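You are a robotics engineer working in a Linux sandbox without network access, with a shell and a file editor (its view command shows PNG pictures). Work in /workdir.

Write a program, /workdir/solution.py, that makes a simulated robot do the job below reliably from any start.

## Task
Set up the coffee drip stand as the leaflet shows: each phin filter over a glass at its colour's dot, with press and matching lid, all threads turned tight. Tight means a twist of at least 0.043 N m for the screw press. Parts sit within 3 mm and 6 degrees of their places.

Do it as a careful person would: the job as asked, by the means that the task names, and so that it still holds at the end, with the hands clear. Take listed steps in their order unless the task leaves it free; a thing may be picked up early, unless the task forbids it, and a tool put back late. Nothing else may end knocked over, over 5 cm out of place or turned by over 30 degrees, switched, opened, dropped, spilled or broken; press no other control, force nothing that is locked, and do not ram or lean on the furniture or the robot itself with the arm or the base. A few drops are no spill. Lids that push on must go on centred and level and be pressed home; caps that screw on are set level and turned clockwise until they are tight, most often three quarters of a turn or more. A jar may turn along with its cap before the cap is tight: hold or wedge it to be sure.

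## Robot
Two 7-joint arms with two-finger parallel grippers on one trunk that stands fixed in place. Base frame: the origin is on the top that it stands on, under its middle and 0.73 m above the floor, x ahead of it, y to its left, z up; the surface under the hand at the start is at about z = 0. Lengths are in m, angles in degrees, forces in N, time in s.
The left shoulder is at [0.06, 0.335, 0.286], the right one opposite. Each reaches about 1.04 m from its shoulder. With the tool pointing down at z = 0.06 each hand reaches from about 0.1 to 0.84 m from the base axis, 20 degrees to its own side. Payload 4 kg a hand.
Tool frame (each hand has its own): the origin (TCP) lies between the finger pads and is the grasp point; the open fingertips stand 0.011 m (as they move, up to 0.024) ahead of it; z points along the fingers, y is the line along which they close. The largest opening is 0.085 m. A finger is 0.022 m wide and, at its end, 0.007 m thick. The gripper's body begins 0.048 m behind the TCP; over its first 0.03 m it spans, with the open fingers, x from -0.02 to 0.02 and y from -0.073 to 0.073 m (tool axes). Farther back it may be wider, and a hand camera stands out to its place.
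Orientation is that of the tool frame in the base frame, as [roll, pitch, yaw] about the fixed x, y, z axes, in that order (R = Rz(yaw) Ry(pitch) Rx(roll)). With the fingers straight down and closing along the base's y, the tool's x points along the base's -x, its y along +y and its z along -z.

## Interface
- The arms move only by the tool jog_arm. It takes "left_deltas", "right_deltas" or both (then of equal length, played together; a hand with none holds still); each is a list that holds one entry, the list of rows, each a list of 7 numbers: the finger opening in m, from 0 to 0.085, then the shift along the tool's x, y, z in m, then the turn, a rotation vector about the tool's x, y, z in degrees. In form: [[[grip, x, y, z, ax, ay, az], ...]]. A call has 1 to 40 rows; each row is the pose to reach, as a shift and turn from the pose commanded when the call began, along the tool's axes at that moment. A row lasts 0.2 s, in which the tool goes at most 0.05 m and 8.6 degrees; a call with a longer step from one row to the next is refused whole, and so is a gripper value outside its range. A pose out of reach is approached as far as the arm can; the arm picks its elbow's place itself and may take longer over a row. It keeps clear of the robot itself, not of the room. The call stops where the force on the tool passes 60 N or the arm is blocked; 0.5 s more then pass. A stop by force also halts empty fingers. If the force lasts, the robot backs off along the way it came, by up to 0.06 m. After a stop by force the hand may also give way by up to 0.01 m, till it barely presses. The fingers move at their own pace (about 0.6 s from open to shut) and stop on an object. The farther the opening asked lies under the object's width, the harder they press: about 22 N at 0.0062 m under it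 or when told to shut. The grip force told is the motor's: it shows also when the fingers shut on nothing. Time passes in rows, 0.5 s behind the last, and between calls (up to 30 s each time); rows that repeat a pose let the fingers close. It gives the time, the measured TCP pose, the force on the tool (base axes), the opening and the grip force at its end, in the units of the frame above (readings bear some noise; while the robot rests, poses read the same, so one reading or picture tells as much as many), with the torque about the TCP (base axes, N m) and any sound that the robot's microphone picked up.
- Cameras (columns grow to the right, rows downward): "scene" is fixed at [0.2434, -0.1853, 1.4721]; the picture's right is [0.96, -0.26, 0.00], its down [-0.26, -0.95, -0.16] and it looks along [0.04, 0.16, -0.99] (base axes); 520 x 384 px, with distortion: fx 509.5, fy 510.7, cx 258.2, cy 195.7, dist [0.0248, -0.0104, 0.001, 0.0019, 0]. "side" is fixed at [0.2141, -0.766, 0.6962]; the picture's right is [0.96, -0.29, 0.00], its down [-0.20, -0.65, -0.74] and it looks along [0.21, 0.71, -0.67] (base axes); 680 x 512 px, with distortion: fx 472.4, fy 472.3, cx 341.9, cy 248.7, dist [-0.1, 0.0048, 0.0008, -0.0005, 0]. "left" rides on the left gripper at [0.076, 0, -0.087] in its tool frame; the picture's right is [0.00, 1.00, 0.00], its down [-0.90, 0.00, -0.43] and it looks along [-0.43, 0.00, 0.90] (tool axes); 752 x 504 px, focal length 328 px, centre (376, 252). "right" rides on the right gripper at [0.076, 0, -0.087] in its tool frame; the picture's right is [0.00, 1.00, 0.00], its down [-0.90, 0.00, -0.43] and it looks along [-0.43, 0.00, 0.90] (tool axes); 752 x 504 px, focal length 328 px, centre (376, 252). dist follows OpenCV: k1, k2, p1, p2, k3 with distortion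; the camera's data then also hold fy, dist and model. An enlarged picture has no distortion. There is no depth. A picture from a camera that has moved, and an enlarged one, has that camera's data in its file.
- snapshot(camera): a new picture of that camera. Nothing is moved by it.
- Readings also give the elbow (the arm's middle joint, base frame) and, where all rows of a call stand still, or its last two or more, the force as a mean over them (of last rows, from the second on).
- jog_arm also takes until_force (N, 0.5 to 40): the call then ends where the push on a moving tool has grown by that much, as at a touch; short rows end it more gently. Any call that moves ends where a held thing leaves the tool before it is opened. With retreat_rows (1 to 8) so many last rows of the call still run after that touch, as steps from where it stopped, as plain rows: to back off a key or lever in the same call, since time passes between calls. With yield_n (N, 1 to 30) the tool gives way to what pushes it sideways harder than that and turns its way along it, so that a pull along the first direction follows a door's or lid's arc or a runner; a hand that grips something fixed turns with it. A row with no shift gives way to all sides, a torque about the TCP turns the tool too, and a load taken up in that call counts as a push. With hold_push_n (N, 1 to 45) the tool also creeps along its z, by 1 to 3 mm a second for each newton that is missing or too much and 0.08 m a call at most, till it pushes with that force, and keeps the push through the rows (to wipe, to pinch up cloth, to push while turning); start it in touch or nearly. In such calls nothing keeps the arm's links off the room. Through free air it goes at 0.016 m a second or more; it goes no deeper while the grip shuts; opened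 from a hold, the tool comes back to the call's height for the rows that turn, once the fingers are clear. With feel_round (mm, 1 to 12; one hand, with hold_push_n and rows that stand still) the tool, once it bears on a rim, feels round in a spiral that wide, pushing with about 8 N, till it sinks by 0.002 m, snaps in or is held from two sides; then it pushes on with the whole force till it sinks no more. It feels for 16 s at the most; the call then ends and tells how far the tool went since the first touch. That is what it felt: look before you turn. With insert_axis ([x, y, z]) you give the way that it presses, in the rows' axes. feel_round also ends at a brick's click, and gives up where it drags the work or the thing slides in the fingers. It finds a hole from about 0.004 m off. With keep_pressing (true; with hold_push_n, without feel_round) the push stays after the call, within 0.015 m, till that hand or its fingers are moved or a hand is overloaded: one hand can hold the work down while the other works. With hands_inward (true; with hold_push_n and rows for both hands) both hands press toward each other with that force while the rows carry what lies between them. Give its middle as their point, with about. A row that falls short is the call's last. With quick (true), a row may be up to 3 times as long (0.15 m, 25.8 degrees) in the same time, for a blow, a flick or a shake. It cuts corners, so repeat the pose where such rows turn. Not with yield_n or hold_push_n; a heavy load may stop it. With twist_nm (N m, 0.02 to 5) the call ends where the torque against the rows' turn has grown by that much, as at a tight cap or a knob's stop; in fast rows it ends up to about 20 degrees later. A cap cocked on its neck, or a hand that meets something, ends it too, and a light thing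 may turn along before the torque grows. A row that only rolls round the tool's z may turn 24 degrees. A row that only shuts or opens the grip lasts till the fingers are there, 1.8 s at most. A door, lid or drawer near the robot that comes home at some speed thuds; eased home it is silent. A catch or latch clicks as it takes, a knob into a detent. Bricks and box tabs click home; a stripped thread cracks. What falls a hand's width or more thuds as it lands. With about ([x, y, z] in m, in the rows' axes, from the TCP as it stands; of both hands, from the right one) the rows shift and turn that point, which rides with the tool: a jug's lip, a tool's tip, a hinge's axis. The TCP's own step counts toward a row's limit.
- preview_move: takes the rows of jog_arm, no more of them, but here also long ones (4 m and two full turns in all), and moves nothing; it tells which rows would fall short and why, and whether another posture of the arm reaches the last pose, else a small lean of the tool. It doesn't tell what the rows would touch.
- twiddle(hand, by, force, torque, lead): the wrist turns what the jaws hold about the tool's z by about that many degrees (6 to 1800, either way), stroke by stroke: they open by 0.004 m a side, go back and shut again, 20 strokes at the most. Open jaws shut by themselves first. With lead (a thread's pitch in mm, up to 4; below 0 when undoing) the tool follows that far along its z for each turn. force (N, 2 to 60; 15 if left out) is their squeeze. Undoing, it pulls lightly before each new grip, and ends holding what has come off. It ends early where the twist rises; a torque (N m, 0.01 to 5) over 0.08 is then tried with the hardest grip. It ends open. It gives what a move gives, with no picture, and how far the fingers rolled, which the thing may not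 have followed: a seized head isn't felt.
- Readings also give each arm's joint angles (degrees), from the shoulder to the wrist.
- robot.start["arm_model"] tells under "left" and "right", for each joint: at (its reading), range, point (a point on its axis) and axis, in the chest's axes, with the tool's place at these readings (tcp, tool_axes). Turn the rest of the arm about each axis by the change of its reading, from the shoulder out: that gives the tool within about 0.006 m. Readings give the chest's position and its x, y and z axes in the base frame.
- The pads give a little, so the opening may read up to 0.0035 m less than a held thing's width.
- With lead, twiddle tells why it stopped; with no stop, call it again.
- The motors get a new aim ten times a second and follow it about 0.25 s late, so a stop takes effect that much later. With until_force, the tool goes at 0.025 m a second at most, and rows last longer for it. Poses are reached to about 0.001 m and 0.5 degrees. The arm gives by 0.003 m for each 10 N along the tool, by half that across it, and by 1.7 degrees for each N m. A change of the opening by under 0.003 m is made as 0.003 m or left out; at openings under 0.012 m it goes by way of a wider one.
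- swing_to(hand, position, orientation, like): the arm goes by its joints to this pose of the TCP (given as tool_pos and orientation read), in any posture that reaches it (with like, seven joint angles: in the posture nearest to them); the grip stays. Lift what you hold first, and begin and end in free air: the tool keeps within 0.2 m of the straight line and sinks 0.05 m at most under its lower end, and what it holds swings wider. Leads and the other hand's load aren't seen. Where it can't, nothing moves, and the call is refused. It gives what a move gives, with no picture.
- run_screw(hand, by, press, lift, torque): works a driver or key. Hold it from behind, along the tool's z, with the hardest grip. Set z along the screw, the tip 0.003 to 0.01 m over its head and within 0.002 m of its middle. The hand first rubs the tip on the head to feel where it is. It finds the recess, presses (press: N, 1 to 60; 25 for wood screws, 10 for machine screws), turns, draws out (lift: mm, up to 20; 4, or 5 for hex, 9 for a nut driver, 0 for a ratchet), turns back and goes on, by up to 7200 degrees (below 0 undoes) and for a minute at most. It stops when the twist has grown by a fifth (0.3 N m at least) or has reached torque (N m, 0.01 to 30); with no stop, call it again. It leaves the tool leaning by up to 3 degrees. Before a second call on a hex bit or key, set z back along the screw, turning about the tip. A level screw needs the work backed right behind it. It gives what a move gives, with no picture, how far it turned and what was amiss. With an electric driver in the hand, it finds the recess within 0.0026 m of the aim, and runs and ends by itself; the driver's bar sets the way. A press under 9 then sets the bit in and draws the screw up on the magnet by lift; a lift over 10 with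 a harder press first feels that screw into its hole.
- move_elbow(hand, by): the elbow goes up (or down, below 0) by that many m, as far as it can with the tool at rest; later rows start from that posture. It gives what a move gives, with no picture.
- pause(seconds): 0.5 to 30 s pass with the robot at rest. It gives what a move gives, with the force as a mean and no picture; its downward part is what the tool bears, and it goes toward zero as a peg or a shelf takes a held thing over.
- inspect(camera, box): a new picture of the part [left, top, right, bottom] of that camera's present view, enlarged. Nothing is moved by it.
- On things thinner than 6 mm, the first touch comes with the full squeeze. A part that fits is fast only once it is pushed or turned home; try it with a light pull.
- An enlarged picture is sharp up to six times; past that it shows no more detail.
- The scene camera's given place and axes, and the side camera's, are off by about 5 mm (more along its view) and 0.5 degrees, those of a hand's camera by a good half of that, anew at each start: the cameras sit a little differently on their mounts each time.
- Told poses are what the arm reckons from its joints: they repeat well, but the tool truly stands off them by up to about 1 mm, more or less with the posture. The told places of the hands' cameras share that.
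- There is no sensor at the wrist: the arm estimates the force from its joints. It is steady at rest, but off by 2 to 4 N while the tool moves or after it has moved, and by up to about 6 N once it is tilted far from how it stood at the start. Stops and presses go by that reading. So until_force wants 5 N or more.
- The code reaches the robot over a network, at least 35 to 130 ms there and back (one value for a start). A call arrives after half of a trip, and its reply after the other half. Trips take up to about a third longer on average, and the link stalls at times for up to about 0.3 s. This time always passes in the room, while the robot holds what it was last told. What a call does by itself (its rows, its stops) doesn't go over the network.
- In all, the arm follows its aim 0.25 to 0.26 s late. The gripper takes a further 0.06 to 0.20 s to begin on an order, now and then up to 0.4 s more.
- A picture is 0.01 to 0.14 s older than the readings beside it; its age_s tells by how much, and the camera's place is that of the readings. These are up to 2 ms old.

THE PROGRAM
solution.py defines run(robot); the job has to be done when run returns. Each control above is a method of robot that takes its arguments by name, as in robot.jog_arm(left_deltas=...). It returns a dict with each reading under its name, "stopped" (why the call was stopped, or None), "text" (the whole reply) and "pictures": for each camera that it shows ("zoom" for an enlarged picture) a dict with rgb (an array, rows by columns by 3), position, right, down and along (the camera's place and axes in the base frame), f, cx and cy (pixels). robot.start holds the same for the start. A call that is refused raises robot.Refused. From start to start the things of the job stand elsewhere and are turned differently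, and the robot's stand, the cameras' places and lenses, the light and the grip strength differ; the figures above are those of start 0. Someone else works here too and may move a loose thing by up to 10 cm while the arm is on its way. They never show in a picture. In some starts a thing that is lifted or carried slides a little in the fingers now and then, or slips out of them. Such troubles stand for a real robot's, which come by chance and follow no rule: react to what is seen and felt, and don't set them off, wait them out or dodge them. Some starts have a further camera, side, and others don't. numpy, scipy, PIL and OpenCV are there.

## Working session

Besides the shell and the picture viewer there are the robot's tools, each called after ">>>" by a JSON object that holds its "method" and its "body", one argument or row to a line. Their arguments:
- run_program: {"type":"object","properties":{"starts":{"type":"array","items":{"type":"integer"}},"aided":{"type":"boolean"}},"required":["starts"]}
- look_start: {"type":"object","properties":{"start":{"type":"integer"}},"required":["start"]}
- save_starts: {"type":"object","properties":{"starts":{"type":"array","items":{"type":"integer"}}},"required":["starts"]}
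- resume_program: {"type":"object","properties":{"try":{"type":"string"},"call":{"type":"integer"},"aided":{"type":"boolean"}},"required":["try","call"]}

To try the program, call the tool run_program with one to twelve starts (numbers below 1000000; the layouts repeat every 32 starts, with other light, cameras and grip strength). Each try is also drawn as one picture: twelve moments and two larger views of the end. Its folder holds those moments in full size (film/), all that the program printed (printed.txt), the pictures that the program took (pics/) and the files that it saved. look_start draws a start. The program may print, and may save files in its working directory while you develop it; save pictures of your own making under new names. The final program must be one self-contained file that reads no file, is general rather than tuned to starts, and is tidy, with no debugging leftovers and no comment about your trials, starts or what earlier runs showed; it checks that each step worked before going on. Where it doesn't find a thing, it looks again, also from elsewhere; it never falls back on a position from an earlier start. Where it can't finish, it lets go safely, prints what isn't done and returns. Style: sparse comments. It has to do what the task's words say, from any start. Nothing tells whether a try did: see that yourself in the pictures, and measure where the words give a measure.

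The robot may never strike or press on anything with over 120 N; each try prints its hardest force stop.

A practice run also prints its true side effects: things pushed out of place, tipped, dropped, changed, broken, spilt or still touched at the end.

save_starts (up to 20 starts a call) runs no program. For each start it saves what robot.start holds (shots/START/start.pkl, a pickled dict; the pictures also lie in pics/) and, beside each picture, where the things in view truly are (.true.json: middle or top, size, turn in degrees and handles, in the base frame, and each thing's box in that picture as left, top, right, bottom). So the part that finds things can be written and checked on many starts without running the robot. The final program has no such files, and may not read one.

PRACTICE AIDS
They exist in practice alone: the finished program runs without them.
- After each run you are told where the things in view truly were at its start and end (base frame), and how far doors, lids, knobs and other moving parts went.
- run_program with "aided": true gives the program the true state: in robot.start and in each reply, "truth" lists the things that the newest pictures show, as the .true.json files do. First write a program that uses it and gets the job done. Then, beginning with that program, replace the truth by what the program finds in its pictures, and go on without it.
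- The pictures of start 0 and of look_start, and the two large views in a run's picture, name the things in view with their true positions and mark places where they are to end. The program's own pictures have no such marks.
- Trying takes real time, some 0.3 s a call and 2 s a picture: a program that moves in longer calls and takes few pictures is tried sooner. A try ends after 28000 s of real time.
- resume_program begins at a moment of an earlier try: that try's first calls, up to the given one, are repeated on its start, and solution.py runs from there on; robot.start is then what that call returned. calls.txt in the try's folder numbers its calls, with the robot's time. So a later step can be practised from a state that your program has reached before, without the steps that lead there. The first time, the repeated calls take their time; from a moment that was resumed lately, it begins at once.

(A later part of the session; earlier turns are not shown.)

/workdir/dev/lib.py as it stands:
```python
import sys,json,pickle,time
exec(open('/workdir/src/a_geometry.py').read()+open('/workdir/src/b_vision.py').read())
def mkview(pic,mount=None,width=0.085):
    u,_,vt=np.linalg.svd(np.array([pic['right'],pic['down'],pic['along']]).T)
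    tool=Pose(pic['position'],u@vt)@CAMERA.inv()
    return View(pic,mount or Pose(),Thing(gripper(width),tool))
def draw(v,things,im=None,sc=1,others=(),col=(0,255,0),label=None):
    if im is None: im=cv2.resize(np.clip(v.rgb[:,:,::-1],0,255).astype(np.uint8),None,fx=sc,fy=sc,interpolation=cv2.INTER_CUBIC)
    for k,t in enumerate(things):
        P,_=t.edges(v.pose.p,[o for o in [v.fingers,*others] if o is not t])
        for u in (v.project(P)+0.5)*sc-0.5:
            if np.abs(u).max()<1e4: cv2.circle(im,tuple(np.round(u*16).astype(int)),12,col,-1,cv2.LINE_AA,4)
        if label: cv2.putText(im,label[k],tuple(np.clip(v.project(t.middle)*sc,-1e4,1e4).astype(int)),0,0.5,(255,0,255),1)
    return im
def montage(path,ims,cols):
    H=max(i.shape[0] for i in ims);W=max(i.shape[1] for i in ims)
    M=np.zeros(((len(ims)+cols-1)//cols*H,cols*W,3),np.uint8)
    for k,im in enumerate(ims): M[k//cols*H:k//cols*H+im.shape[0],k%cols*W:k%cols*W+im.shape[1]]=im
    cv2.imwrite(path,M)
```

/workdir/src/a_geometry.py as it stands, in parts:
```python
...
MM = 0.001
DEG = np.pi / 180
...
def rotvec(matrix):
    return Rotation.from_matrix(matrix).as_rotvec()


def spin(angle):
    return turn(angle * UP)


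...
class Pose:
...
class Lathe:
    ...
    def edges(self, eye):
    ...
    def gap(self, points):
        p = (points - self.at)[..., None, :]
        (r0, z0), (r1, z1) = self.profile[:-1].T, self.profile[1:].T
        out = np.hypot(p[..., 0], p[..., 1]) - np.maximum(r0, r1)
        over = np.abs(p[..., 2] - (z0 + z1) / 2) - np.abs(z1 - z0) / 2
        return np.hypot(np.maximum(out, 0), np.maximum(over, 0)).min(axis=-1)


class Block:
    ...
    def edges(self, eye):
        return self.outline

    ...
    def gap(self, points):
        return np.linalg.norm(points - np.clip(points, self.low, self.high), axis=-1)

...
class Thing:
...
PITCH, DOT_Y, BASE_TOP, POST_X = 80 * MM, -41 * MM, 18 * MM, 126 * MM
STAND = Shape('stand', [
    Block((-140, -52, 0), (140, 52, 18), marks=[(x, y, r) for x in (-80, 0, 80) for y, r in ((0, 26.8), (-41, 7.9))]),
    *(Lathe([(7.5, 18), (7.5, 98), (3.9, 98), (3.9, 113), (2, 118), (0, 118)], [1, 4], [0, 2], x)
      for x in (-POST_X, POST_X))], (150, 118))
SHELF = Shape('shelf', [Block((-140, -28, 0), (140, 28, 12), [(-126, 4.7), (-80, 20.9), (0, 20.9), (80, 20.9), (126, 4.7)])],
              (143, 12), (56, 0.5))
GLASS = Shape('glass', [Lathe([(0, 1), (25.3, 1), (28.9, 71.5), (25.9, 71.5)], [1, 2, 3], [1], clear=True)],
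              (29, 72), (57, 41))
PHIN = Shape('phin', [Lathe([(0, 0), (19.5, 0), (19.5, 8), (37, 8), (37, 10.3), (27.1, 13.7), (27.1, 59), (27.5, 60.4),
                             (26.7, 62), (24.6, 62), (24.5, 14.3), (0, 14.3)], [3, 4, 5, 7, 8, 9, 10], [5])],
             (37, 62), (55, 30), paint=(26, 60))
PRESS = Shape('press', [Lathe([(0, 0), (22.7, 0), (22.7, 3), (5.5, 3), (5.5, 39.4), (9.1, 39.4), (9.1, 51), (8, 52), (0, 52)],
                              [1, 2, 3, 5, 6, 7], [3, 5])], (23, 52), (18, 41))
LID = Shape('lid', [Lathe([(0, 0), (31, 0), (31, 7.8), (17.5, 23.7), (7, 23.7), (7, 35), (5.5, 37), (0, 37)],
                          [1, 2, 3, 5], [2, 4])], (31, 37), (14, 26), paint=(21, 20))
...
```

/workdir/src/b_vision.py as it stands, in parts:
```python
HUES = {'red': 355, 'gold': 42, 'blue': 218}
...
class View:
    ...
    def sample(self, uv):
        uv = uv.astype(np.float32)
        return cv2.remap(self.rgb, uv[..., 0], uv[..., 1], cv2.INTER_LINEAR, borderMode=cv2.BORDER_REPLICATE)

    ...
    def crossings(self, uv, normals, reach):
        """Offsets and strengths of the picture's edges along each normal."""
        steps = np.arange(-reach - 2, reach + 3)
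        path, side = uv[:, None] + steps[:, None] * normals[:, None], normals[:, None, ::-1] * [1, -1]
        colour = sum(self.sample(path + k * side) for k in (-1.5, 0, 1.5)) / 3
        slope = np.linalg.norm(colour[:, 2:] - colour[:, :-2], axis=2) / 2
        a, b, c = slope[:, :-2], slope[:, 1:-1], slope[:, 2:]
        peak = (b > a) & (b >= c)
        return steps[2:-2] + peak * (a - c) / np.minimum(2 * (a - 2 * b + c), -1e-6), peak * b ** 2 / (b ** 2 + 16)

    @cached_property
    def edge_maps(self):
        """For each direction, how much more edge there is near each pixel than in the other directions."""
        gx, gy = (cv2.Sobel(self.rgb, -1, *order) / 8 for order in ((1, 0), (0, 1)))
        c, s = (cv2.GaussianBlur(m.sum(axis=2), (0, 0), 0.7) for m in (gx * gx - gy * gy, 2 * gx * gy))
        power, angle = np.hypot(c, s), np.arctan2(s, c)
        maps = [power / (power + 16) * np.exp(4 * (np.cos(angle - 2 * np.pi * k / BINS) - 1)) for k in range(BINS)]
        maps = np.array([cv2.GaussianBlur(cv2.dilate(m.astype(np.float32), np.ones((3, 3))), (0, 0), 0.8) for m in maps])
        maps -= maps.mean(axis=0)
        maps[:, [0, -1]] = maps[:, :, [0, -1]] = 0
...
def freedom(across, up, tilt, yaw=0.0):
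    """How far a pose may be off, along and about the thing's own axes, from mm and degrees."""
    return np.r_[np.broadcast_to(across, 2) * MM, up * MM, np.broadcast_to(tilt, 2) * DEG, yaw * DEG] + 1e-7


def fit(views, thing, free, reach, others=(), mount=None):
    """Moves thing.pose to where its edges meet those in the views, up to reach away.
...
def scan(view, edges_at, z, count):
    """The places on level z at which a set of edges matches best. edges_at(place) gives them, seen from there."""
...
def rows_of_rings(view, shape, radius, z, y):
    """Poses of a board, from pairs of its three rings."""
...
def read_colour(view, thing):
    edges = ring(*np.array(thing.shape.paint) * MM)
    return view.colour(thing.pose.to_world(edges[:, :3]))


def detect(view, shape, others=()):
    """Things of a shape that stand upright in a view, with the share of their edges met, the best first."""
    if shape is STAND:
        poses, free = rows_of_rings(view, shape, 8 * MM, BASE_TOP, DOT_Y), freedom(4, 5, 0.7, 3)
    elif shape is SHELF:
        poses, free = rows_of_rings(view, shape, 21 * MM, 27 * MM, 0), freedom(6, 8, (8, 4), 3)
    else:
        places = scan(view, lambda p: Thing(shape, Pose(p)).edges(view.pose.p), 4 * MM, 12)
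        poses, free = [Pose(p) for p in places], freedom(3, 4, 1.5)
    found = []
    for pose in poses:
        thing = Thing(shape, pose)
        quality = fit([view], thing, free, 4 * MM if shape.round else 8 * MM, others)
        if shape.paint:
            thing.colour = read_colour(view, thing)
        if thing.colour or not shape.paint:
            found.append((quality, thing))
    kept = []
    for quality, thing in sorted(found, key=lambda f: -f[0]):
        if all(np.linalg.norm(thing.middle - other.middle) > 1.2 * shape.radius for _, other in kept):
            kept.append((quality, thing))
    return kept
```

View /workdir/v/a.png

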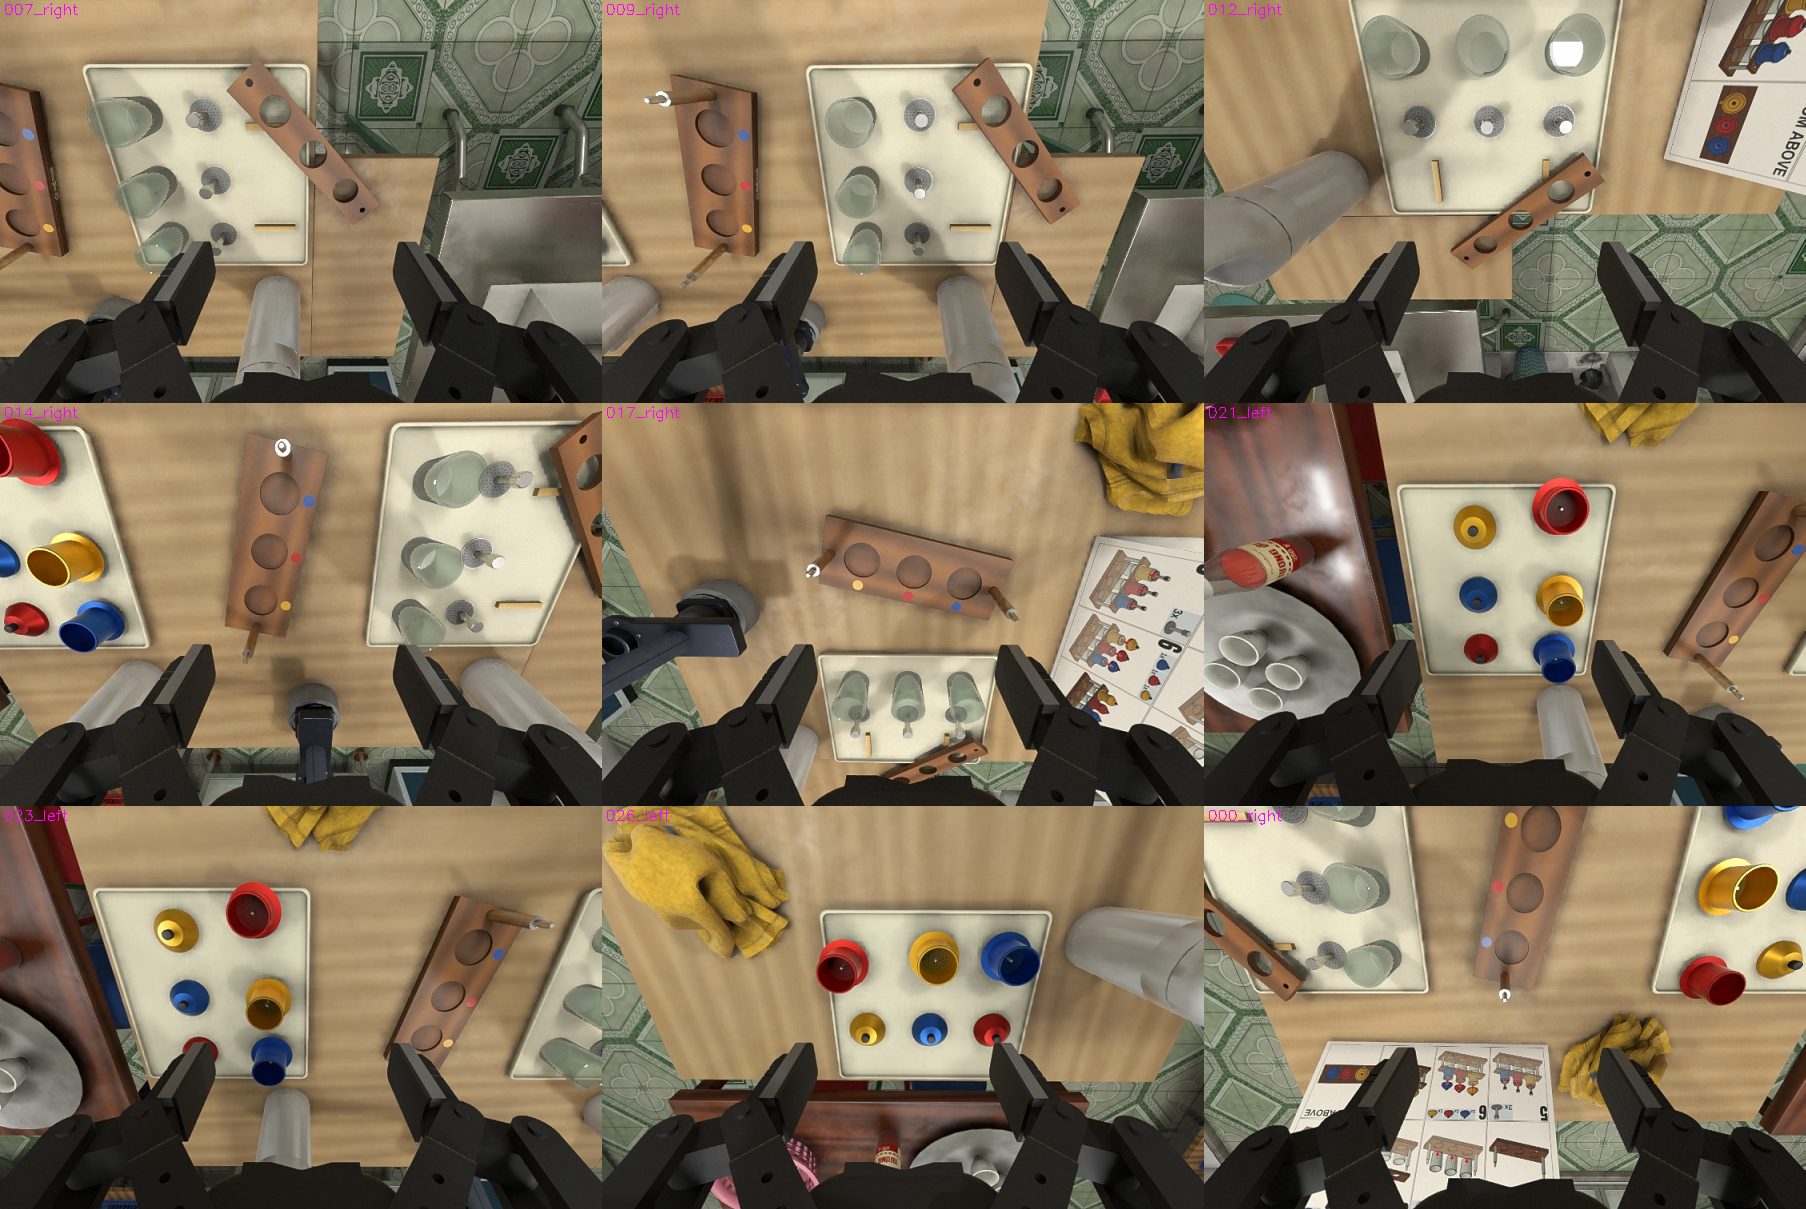

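```bash
cd /workdir; python3 - <<'EOF'
s=open('src/b_vision.py').read()
old=s[s.index("        colour = sum(self.sample(path + k * side)"):s.index("    @cached_property\n    def edge_maps")]
new='''        before, on, after = (self.sample(path + k * side) for k in (-1.5, 0, 1.5))
        colour = (before + on + after) / 3
        slope = np.linalg.norm(colour[:, 2:] - colour[:, :-2], axis=2) / 2
        askew = np.linalg.norm(after - before, axis=2)[:, 2:-2] / 3
        a, b, c = slope[:, :-2], slope[:, 1:-1], slope[:, 2:]
        peak = (b > a) & (b >= c)
        offsets = steps[2:-2] + peak * (a - c) / np.minimum(2 * (a - 2 * b + c), -1e-6)
        return offsets, peak * b ** 2 / (b ** 2 + 16 + (3 * askew) ** 2)

'''
s=s.replace(old,new)
i=s.index("def detect(")
s=s[:i]+'''def candidates(view, shape):
    if shape is STAND:
        return rows_of_rings(view, shape, 8 * MM, BASE_TOP, DOT_Y)
    if shape is SHELF:
        return rows_of_rings(view, shape, 21 * MM, 23 * MM, 0)
    return [Pose(p) for p in scan(view, lambda p: Thing(shape, Pose(p)).edges(view.pose.p), 4 * MM, 10)]


def detect(views, shape, others=()):
    """Things of a shape that stand upright in the views, with the share of their edges met, the best first."""
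    free = {STAND: freedom(4, 5, 0.7, 3), SHELF: freedom(6, 8, (8, 4), 3)}.get(shape, freedom(3, 4, 3))
    found = []
    for view in views:
        for pose in candidates(view, shape):
            thing = Thing(shape, pose)
            if any(other.gap(thing.middle) == 0 for other in [*others, *(t for q, t in found if q > 0.7)]):
                continue
            fit([view], thing, free, 4 * MM if shape.round else 8 * MM, others)
            quality = fit(views, thing, free, 4 * MM, others)
            if shape.paint:
                thing.colour = read_colour(view, thing)
            if thing.colour or not shape.paint:
                found.append((quality, thing))
    kept = []
    for quality, thing in sorted(found, key=lambda f: -f[0]):
        if all(np.linalg.norm(thing.middle - other.middle) > 1.2 * shape.radius for _, other in kept):
            kept.append((quality, thing))
    return kept
'''
open('src/b_vision.py','w').write(s)
EOF
cat >> dev/lib.py <<'EOF'
import glob
KIND={'drip stand':STAND,'filter shelf':SHELF,'drip glass':GLASS,'screw press':PRESS}
for c in HUES: KIND[c+' phin']=PHIN;KIND[c+' phin lid']=LID
def load(p):
    p=p.rsplit('.',1)[0]
    j=json.load(open(p+'.json')); j['rgb']=cv2.imread(p+'.png')[:,:,::-1]; return j
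def truths(i):
    T={}
    for f in glob.glob(f'/workdir/shots/{i}/pics/*.true.json'):
        for t in json.load(open(f))['things']:
            if t['name'] in KIND: T[(t['name'],tuple(t['centre']))]=t
    return [Thing(KIND[t['name']],Pose([*t['centre'][:2],t['centre'][2]-KIND[t['name']].height/2],spin(t['yaw']*DEG)),t['name'].split()[0] if KIND[t['name']].paint else None) for t in T.values()]
np.set_printoptions(precision=2, suppress=True, linewidth=200)
EOF
cat > dev/t8.py <<'EOF'
from lib import *
for i in map(int,sys.argv[1:]):
    fs=sorted(f for f in glob.glob(f'runs/015_start{i}/pics/*.png') if '000_' not in f)
    T=truths(i); mr,ml=Pose(),Pose()
    R=[mkview(load(f),mr) for f in fs[:5]]; L=[mkview(load(f),ml) for f in fs[5:]]
    t0=time.time(); F=detect(R[3:4],STAND); st=[t for t in T if t.shape is STAND][0]
    print(i,'stand',[(round(q,2),(t.pose.p-st.pose.p)/MM,round(rotvec(t.pose.R@st.pose.R.T)[2]/DEG)) for q,t in F[:2]],round(time.time()-t0,1))
    for k in range(2): fit(R[3:],Thing(STAND,st.pose),freedom(0.3,0.1,0,0.3),12*MM,mount=mr)
    for v in R: v.pose=v.told@mr
    for k in range(2):
        for t in T:
            if t.shape is PHIN: fit(L,Thing(PHIN,t.pose),freedom(0.3,0.1,0,0.3),8*MM,mount=ml)
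    for name,V in(('R',R[1:3]),('L',[L[0],L[2]])):
        known=[st]
        for sh in (SHELF,PHIN,LID,GLASS,PRESS):
            t0=time.time();F=detect(V,sh,known);out=[]
            for q,t in F:
                d=min([np.linalg.norm(x.middle-t.middle) for x in T if x.shape is sh and x.colour==t.colour]+[9])
                out.append(f"*{q:.2f}/{d/MM:.0f}" if d<0.02 else f"{q:.2f}")
                if d<0.02 and q>0.5: known.append(t)
            print('  ',name,sh.name,' '.join(out[:6]),f'({time.time()-t0:.1f}s)')
EOF
(python3 dev/t8.py 1 2 3 4 5 6 > /tmp/a.txt &  python3 dev/t8.py 7 8 9 10 11 12 > /tmp/b.txt; wait); cat /tmp/a.txt /tmp/b.txt
```

```text
1 stand [(np.float32(0.91), array([ 2.53, -0.67,  0.4 ]), 0)] 0.5
   R shelf *0.91/4 (0.7s)
   R phin 0.40 0.38 0.35 0.29 (2.7s)
   R lid  (1.4s)
   R glass *0.77/3 *0.67/1 *0.66/2 0.56 0.35 0.35 (2.1s)
   R press *0.76/7 *0.72/8 *0.72/6 0.49 0.36 0.34 (1.3s)
   L shelf 0.29 0.29 0.20 (0.9s)
   L phin *0.79/1 *0.79/1 *0.77/1 0.54 0.50 0.40 (2.1s)
   L lid *0.90/1 *0.84/1 *0.77/1 0.32 0.29 0.18 (1.0s)
   L glass 0.36 0.33 0.33 0.29 0.28 0.26 (1.7s)
   L press 0.48 0.41 0.39 0.39 0.24 0.24 (1.1s)
2 stand [(np.float32(0.86), array([-4.95, -1.15, -5.86]), 0), (np.float32(0.4), array([  17.59, -453.53,   11.4 ]), -4)] 0.5
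   R shelf *0.84/3 (0.8s)
   R phin 0.42 0.39 0.32 (2.2s)
   R lid  (1.3s)
   R glass *0.69/2 *0.63/4 *0.56/4 0.48 0.47 0.33 (1.6s)
   R press *0.71/3 *0.67/3 *0.61/13 0.47 0.37 0.35 (1.3s)
   L shelf 0.26 0.24 0.19 (0.8s)
   L phin *0.86/1 *0.82/0 *0.81/0 0.42 0.40 0.29 (1.9s)
   L lid *0.90/1 *0.87/1 *0.77/1 0.28 0.19 0.19 (1.0s)
   L glass 0.40 0.32 0.30 0.30 0.29 0.29 (1.4s)
   L press 0.43 0.41 0.36 0.21 0.19 0.14 (1.1s)
3 stand [(np.float32(0.88), array([ 4.25, -3.16,  6.07]), 0)] 0.5
   R shelf *0.88/4 (0.7s)
   R phin 0.40 0.38 0.37 (2.3s)
   R lid  (1.3s)
   R glass *0.74/1 *0.73/1 *0.68/1 0.62 0.51 0.47 (1.5s)
   R press *0.81/4 *0.77/6 *0.74/5 0.59 0.45 0.45 (1.3s)
   L shelf 0.27 (0.8s)
   L phin *0.91/1 *0.87/2 *0.83/1 0.41 0.39 0.33 (1.9s)
   L lid *0.94/2 *0.90/2 *0.87/1 0.38 0.37 0.32 (1.0s)
   L glass 0.46 0.39 0.35 0.33 0.32 0.30 (1.4s)
   L press 0.43 0.40 0.37 0.18 0.18 (1.1s)
4 stand [(np.float32(0.94), array([-4.73, -1.06, -1.1 ]), 0), (np.float32(0.25), array([  -5.03, -445.21,    2.01]), 134)] 0.5
   R shelf *0.92/2 (0.7s)
   R phin 0.40 0.38 0.34 0.30 (2.2s)
   R lid  (1.2s)
   R glass *0.83/2 *0.77/3 *0.71/2 0.65 0.41 0.38 (1.6s)
   R press *0.86/4 *0.78/5 *0.73/1 0.52 0.45 0.44 (1.4s)
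   L shelf 0.38 0.33 0.25 (1.0s)
   L phin *0.83/1 *0.83/2 *0.82/1 0.50 0.44 0.40 (2.0s)
   L lid *0.90/3 *0.89/2 *0.79/2 0.33 0.27 0.23 (1.0s)
   L glass 0.39 0.38 0.36 0.32 0.32 0.31 (1.4s)
   L press 0.42 0.35 0.35 0.35 0.26 0.22 (1.1s)
5 stand [(np.float32(0.85), array([-0.33, -0.81, -0.39]), 1), (np.float32(0.62), array([   8.27, -526.05,   -5.45]), -147)] 0.4
   R shelf *0.79/4 (0.7s)
   R phin 0.46 0.45 0.45 0.44 0.38 0.30 (2.3s)
   R lid 0.33 0.32 0.31 0.28 0.24 (1.3s)
   R glass *0.70/5 *0.63/6 0.59 *0.58/1 0.38 0.33 (1.5s)
   R press *0.70/2 *0.62/17 *0.59/12 0.48 0.39 0.38 (1.2s)
   L shelf 0.29 0.25 0.24 (0.9s)
   L phin *0.83/1 *0.80/1 *0.80/1 0.40 0.37 0.36 (2.0s)
   L lid *0.91/2 *0.90/2 *0.77/2 0.32 0.20 0.16 (1.0s)
   L glass 0.36 0.34 0.33 0.33 0.32 0.31 (1.5s)
   L press 0.46 0.40 0.29 0.25 0.22 0.20 (1.2s)
6 stand [(np.float32(0.95), array([-1.32, -2.86, -2.78]), 0)] 0.5
   R shelf *0.89/8 (0.7s)
   R phin 0.38 0.37 0.37 0.34 (2.3s)
   R lid 0.50 0.32 0.31 (1.4s)
   R glass *0.76/3 *0.74/4 *0.73/3 0.59 0.39 0.37 (1.6s)
   R press *0.85/8 *0.84/7 *0.76/9 0.59 0.54 0.48 (1.3s)
   L shelf 0.24 0.23 (0.9s)
   L phin *0.83/0 *0.80/2 *0.79/1 0.35 0.32 0.31 (2.0s)
   L lid *0.95/1 *0.88/2 *0.77/2 0.37 0.31 0.28 (1.1s)
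   L glass 0.39 0.36 0.35 0.34 0.31 0.31 (1.5s)
   L press 0.42 0.34 0.33 0.23 0.22 0.17 (1.2s)
7 stand [(np.float32(0.9), array([ 2.34,  2.88, -3.56]), 0), (np.float32(0.48), array([ 104.61, -458.74,    3.42]), 50)] 0.5
   R shelf *0.93/2 (0.7s)
   R phin 0.57 0.51 0.40 (2.6s)
   R lid  (1.3s)
   R glass *0.75/1 *0.71/2 *0.70/3 0.55 0.54 0.40 (2.0s)
   R press *0.79/3 *0.76/3 *0.73/3 0.59 0.54 0.48 (1.4s)
   L shelf 0.25 0.25 0.18 (0.9s)
   L phin *0.84/0 *0.84/0 *0.83/1 0.38 0.38 0.31 (2.2s)
   L lid *0.95/1 *0.89/0 *0.79/2 0.40 0.35 0.25 (1.1s)
   L glass 0.38 0.38 0.35 0.31 0.30 0.29 (1.7s)
   L press 0.37 0.29 0.25 0.22 0.18 (1.1s)
8 stand [(np.float32(0.92), array([-0.75,  0.85,  3.19]), 0), (np.float32(0.25), array([  14.97, -457.36,   -2.64]), -86)] 0.5
   R shelf *0.92/3 (0.6s)
   R phin 0.47 0.41 0.33 0.31 (2.4s)
   R lid  (1.3s)
   R glass *0.83/4 *0.75/2 *0.74/2 0.61 0.43 0.38 (1.6s)
   R press *0.84/8 *0.81/6 *0.74/6 0.54 0.48 0.44 (1.3s)
   L shelf 0.25 0.22 0.21 (0.9s)
   L phin *0.87/2 *0.83/1 *0.82/2 0.51 0.36 0.29 (1.8s)
   L lid *0.89/3 *0.86/2 *0.76/2 0.33 0.27 0.25 (1.0s)
   L glass 0.44 0.29 0.28 0.26 0.26 0.25 (1.4s)
   L press 0.54 0.44 0.39 0.38 0.26 0.26 (1.1s)
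9 stand [(np.float32(0.91), array([-3.26, -4.67,  2.88]), 0)] 0.4
   R shelf *0.90/5 (0.7s)
   R phin 0.40 0.36 0.35 0.27 0.23 (2.3s)
   R lid  (1.4s)
   R glass *0.72/3 *0.70/3 *0.68/2 0.56 0.46 0.42 (1.6s)
   R press *0.84/6 *0.76/10 *0.75/7 0.56 0.47 0.40 (1.3s)
   L shelf 0.29 0.23 (0.9s)
   L phin *0.89/1 *0.86/1 *0.79/1 0.40 0.37 0.36 (1.9s)
   L lid *0.92/2 *0.88/1 *0.79/2 0.38 0.35 0.29 (1.0s)
   L glass 0.37 0.36 0.33 0.33 0.32 0.32 (1.4s)
   L press 0.42 0.40 0.30 0.24 0.16 (1.1s)
10 stand [(np.float32(0.94), array([-5.95, -1.66,  0.04]), 1), (np.float32(0.41), array([ 125.46, -613.06,   -4.54]), 16)] 0.4
   R shelf *0.90/3 (0.7s)
   R phin 0.41 0.39 0.38 (2.2s)
   R lid  (1.3s)
   R glass *0.85/3 *0.75/4 *0.74/4 0.65 0.41 0.41 (1.6s)
   R press *0.81/2 *0.79/3 *0.69/14 0.52 0.48 0.44 (1.4s)
   L shelf 0.25 0.22 (1.0s)
   L phin *0.86/1 *0.84/0 *0.84/0 0.40 0.39 0.35 (1.9s)
   L lid *0.89/1 *0.85/1 *0.79/0 0.28 0.22 0.19 (1.0s)
   L glass 0.45 0.31 0.31 0.29 0.29 0.28 (1.4s)
   L press 0.46 0.25 0.21 0.19 0.18 (1.0s)
11 stand [(np.float32(0.89), array([ 0.89, -1.19, -2.47]), 0)] 0.5
   R shelf *0.86/4 (0.8s)
   R phin 0.45 0.42 0.39 (2.4s)
   R lid 0.43 0.43 (1.3s)
   R glass *0.81/4 *0.74/5 0.66 *0.65/6 0.39 0.38 (1.6s)
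   R press *0.74/2 *0.73/3 *0.67/13 0.51 0.46 0.45 (1.3s)
   L shelf 0.27 0.19 (0.8s)
   L phin *0.85/1 *0.83/1 *0.82/0 0.40 0.35 0.35 (2.1s)
   L lid *0.90/1 *0.86/1 *0.75/1 0.34 0.29 0.23 (1.1s)
   L glass 0.46 0.40 0.31 0.29 0.29 0.29 (1.5s)
   L press 0.40 0.40 0.34 0.32 0.24 0.24 (1.2s)
12 stand [(np.float32(0.91), array([0.25, 4.8 , 1.09]), 0)] 0.5
   R shelf *0.86/2 (0.7s)
   R phin 0.40 0.39 0.39 (2.3s)
   R lid 0.36 (1.3s)
   R glass *0.70/3 *0.69/2 *0.69/5 0.58 0.39 0.38 (1.7s)
   R press *0.71/2 *0.70/2 *0.69/2 0.56 0.51 0.41 (1.3s)
   L shelf 0.26 0.18 (0.9s)
   L phin *0.90/1 *0.86/1 *0.81/1 0.41 0.40 0.38 (2.0s)
   L lid *0.96/2 *0.90/1 *0.86/2 0.35 0.35 0.34 (1.1s)
   L glass 0.46 0.46 0.35 0.35 0.35 0.33 (1.5s)
   L press 0.39 0.36 0.32 0.24 0.14 0.05 (1.1s)
```

```bash
cd /workdir; cat > dev/t9.py <<'EOF'
from lib import *
ims=[]
for i in map(int,sys.argv[1:]):
    fs=sorted(f for f in glob.glob(f'runs/015_start{i}/pics/*.png') if '000_' not in f)
    T=truths(i); mr=Pose()
    R=[mkview(load(f),mr) for f in fs[:5]]; st=[t for t in T if t.shape is STAND][0]
    for k in range(2): fit(R[3:],Thing(STAND,st.pose),freedom(0.3,0.1,0,0.3),12*MM,mount=mr)
    for v in R: v.pose=v.told@mr
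    print(mr.p/MM,rotvec(mr.R)/DEG)
    V=R[1:3]
    F=detect(V,PRESS,[st])[:5]; G=detect(V,GLASS,[st])[:4]
    for q,t in F: print(round(q,2),t.pose.p/MM,t.pose.tilt/DEG)
    for v,box in zip(V,((220,80,560,360),(200,0,540,280))):
        im=draw(v,[t for q,t in F],sc=2.5,label=[f'{q:.2f}' for q,t in F]); im=draw(v,[t for q,t in G],im,sc=2.5,col=(0,0,255),label=[f'g{q:.2f}' for q,t in G])
        b=(np.array(box)*2.5).astype(int); ims.append(im[b[1]:b[3],b[0]:b[2]])
montage('v/a.png',ims,2)
EOF
python3 dev/t9.py 5 11
```

```text
[0.57 4.41 2.5 ] [ 0.48 -0.54  1.05]
0.7 [ 205.99 -239.88    5.59] 2.146147500109959
0.62 [ 305.6  -244.17  -10.44] 0.9123672374490128
0.59 [ 408.25 -245.96   -5.27] 0.7773606268848204
0.48 [ 623.54 -500.15    5.97] 2.921942652774302
0.42 [ 306.91 -154.16    3.17] 7.576687528220283
[ 0.91  3.5  -0.6 ] [ 0.25 -0.6   0.55]
0.74 [ 206.17 -240.7     5.33] 0.5942297345263086
0.73 [ 306.44 -242.38    3.68] 1.0588723894753163
0.67 [ 408.99 -245.12   -5.81] 0.3570373198581693
0.51 [ 628.76 -502.25    3.09] 1.4792521200410553
0.46 [ 377.48 -535.4     2.93] 4.8433292331958375
```

View /workdir/v/a.png

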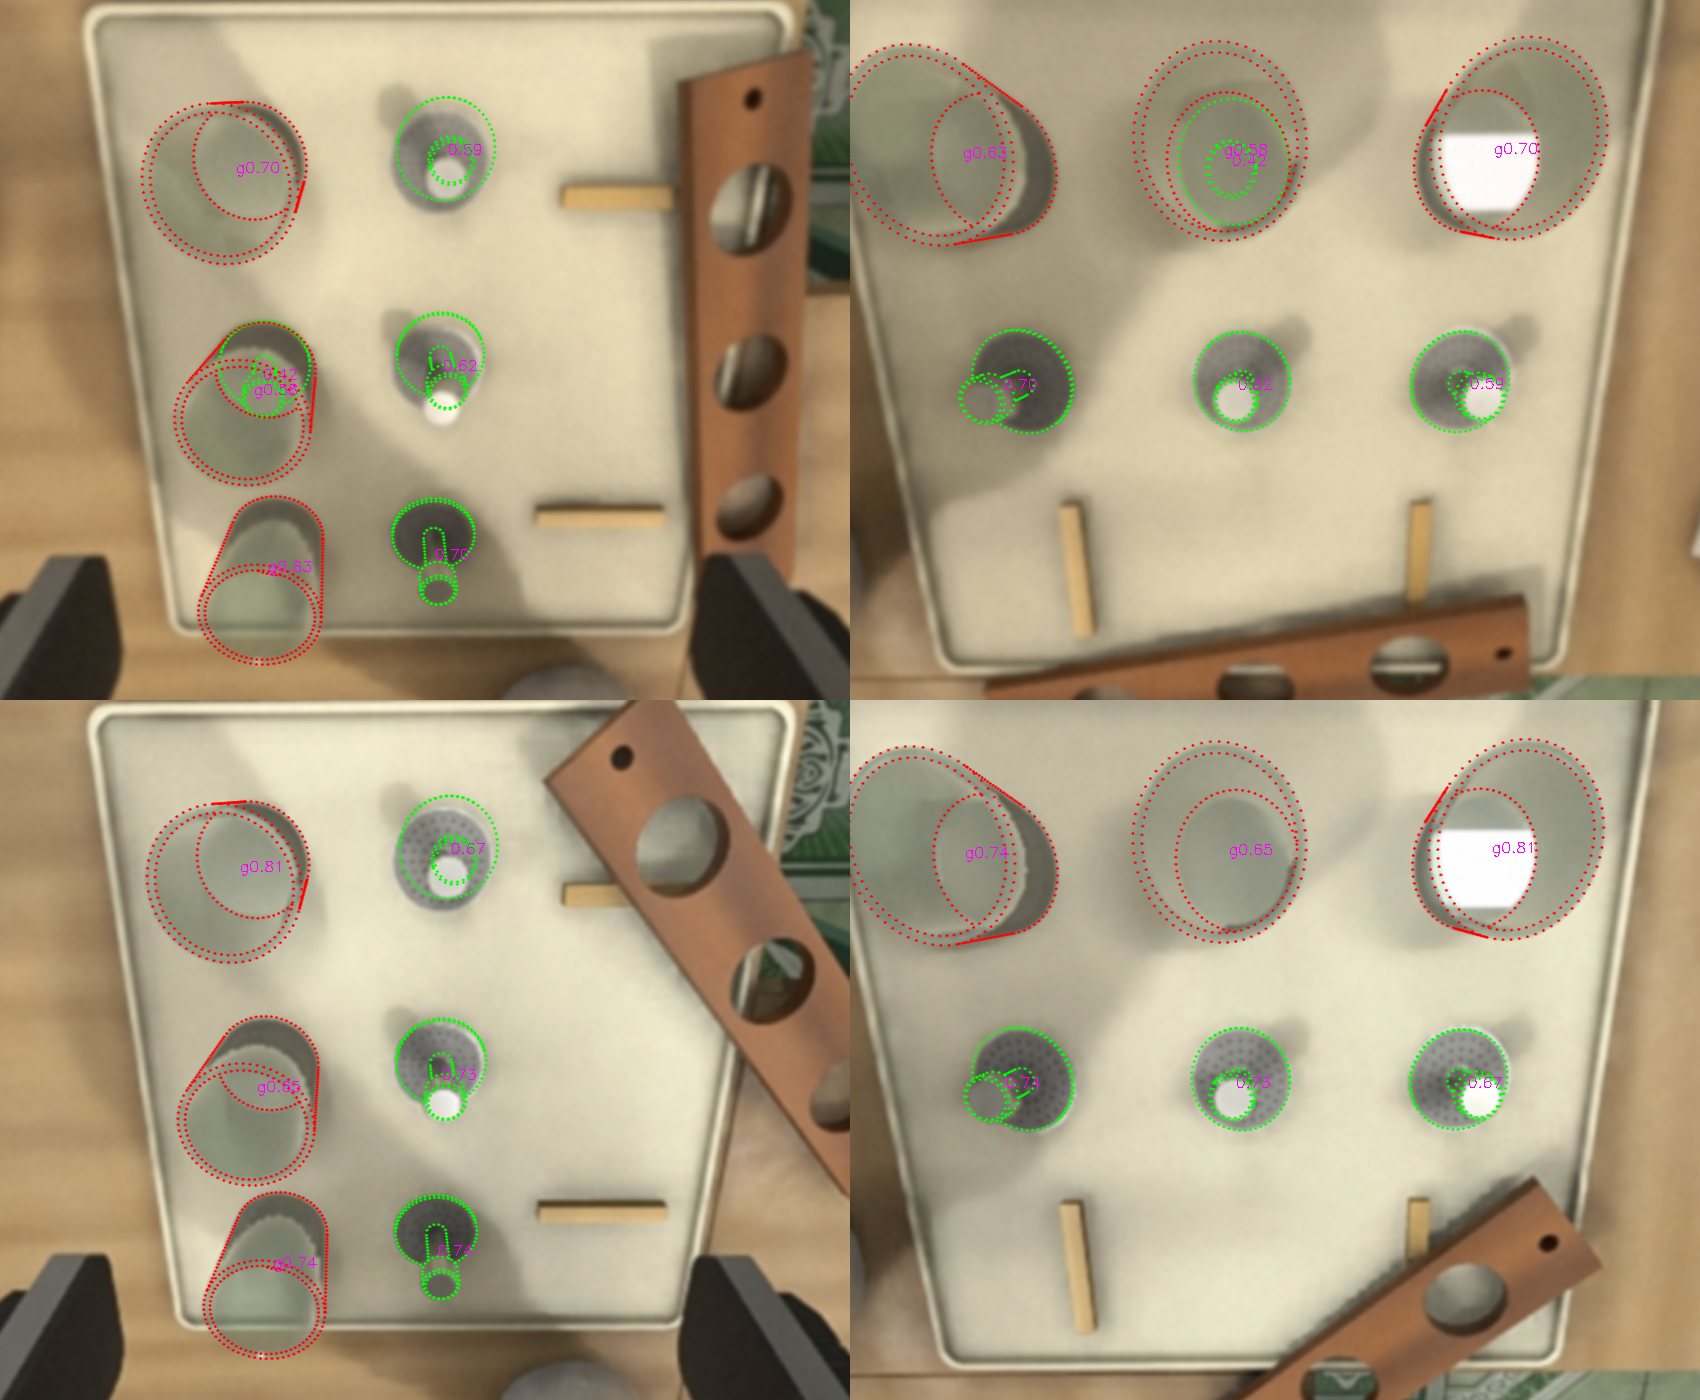

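```bash
cd /workdir; python3 - <<'EOF'
s=open('src/b_vision.py').read()
s=s.replace('''            fit([view], thing, free, 4 * MM if shape.round else 8 * MM, others)
            quality = fit(views, thing, free, 4 * MM, others)
''','''            fit([view], thing, free * [1, 1, 0.1, 1, 1, 1], 4 * MM if shape.round else 8 * MM, others)
            quality = fit(views, thing, free, 6 * MM, others)
''')
open('src/b_vision.py','w').write(s)
s=open('dev/t8.py').read()
s=s.replace('''else f"{q:.2f}")''','''else f"{q:.2f}"+(str((t.pose.p/MM).astype(int)) if q>0.5 else ''))''')
s=s.replace("for sh in (SHELF,PHIN,LID,GLASS,PRESS):","for sh in (SHELF,GLASS,PRESS):").replace("(('R',R[1:3]),('L',[L[0],L[2]]))","(('R',R[1:3]),)").replace("    print(i,'stand'","    0 and print(i,'stand'")
open('dev/t8.py','w').write(s)
EOF
(python3 dev/t8.py 1 2 3 4 5 6 > /tmp/a.txt &  python3 dev/t8.py 7 8 9 10 11 12 > /tmp/b.txt; wait); cat /tmp/a.txt /tmp/b.txt | grep -v shelf
```

```text
   R glass *0.77/3 *0.67/1 *0.66/2 0.56[ 625 -467    4] 0.36 0.36 (2.0s)
   R press *0.76/6 *0.73/4 *0.71/7 0.51[ 629 -492    4] 0.36 0.34 (1.7s)
   R glass *0.69/2 *0.63/4 *0.51/4 0.49 0.49 0.33 (1.7s)
   R press *0.71/2 *0.67/1 *0.56/1 0.47 0.38 0.37 (1.4s)
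   R glass *0.74/1 *0.73/1 *0.67/2 0.63[ 627 -472    5] 0.52[ 640 -514    3] 0.51[ 589 -445    4] (1.7s)
   R press *0.84/4 *0.75/6 *0.73/3 0.60[ 640 -511    3] 0.45 0.43 (1.4s)
   R glass *0.83/2 *0.76/2 *0.70/2 0.59[ 592 -473    1] 0.41 0.38 (1.8s)
   R press *0.85/4 *0.79/4 *0.72/2 0.50 0.46 0.45 (1.4s)
   R glass *0.70/5 *0.63/6 *0.59/1 0.59[ 621 -476    3] 0.36 0.33 (1.8s)
   R press *0.71/2 *0.61/1 *0.57/4 0.48 0.40 0.39 (1.4s)
   R glass *0.76/3 *0.74/4 *0.72/3 0.58[ 613 -493    2] 0.42 0.37 (1.8s)
   R press *0.85/6 *0.85/8 *0.79/9 0.56[ 646 -511    4] 0.55[ 516 -537    4] 0.47 (1.4s)
   R glass *0.75/1 *0.73/2 *0.71/2 0.54[ 585 -470    3] 0.51[ 615 -493    4] 0.40 (2.0s)
   R press *0.77/2 *0.76/1 *0.75/3 0.59[ 643 -519    3] 0.54[ 509 -546    3] 0.47 (1.7s)
   R glass *0.83/4 *0.75/2 *0.74/2 0.69[ 595 -471    2] 0.50[ 627 -493    6] 0.42 (1.6s)
   R press *0.84/7 *0.81/6 *0.75/5 0.51[ 628 -491    4] 0.47 0.45 (1.3s)
   R glass *0.73/3 *0.70/3 *0.68/2 0.54[ 630 -466    6] 0.47 0.42 (1.7s)
   R press *0.84/5 *0.77/6 *0.73/6 0.56[ 642 -508    4] 0.46 0.38 (1.4s)
   R glass *0.85/3 *0.75/4 *0.74/4 0.61[ 592 -471    1] 0.51[ 623 -500    5] 0.44 (1.8s)
   R press *0.81/2 *0.81/2 *0.61/2 0.51[ 621 -498    3] 0.48 0.43 (1.4s)
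   R glass *0.81/4 *0.73/5 0.70[ 595 -477    2] *0.66/6 0.53[ 629 -503    5] 0.39 (1.9s)
   R press *0.74/2 *0.74/2 *0.62/4 0.52[ 628 -502    3] 0.48 0.47 (1.4s)
   R glass *0.70/3 *0.69/2 *0.69/5 0.55[ 632 -472    6] 0.42 0.40 (1.8s)
   R press *0.71/3 *0.71/3 *0.70/2 0.56[ 642 -515    3] 0.53[ 508 -545    3] 0.39 (1.4s)
```

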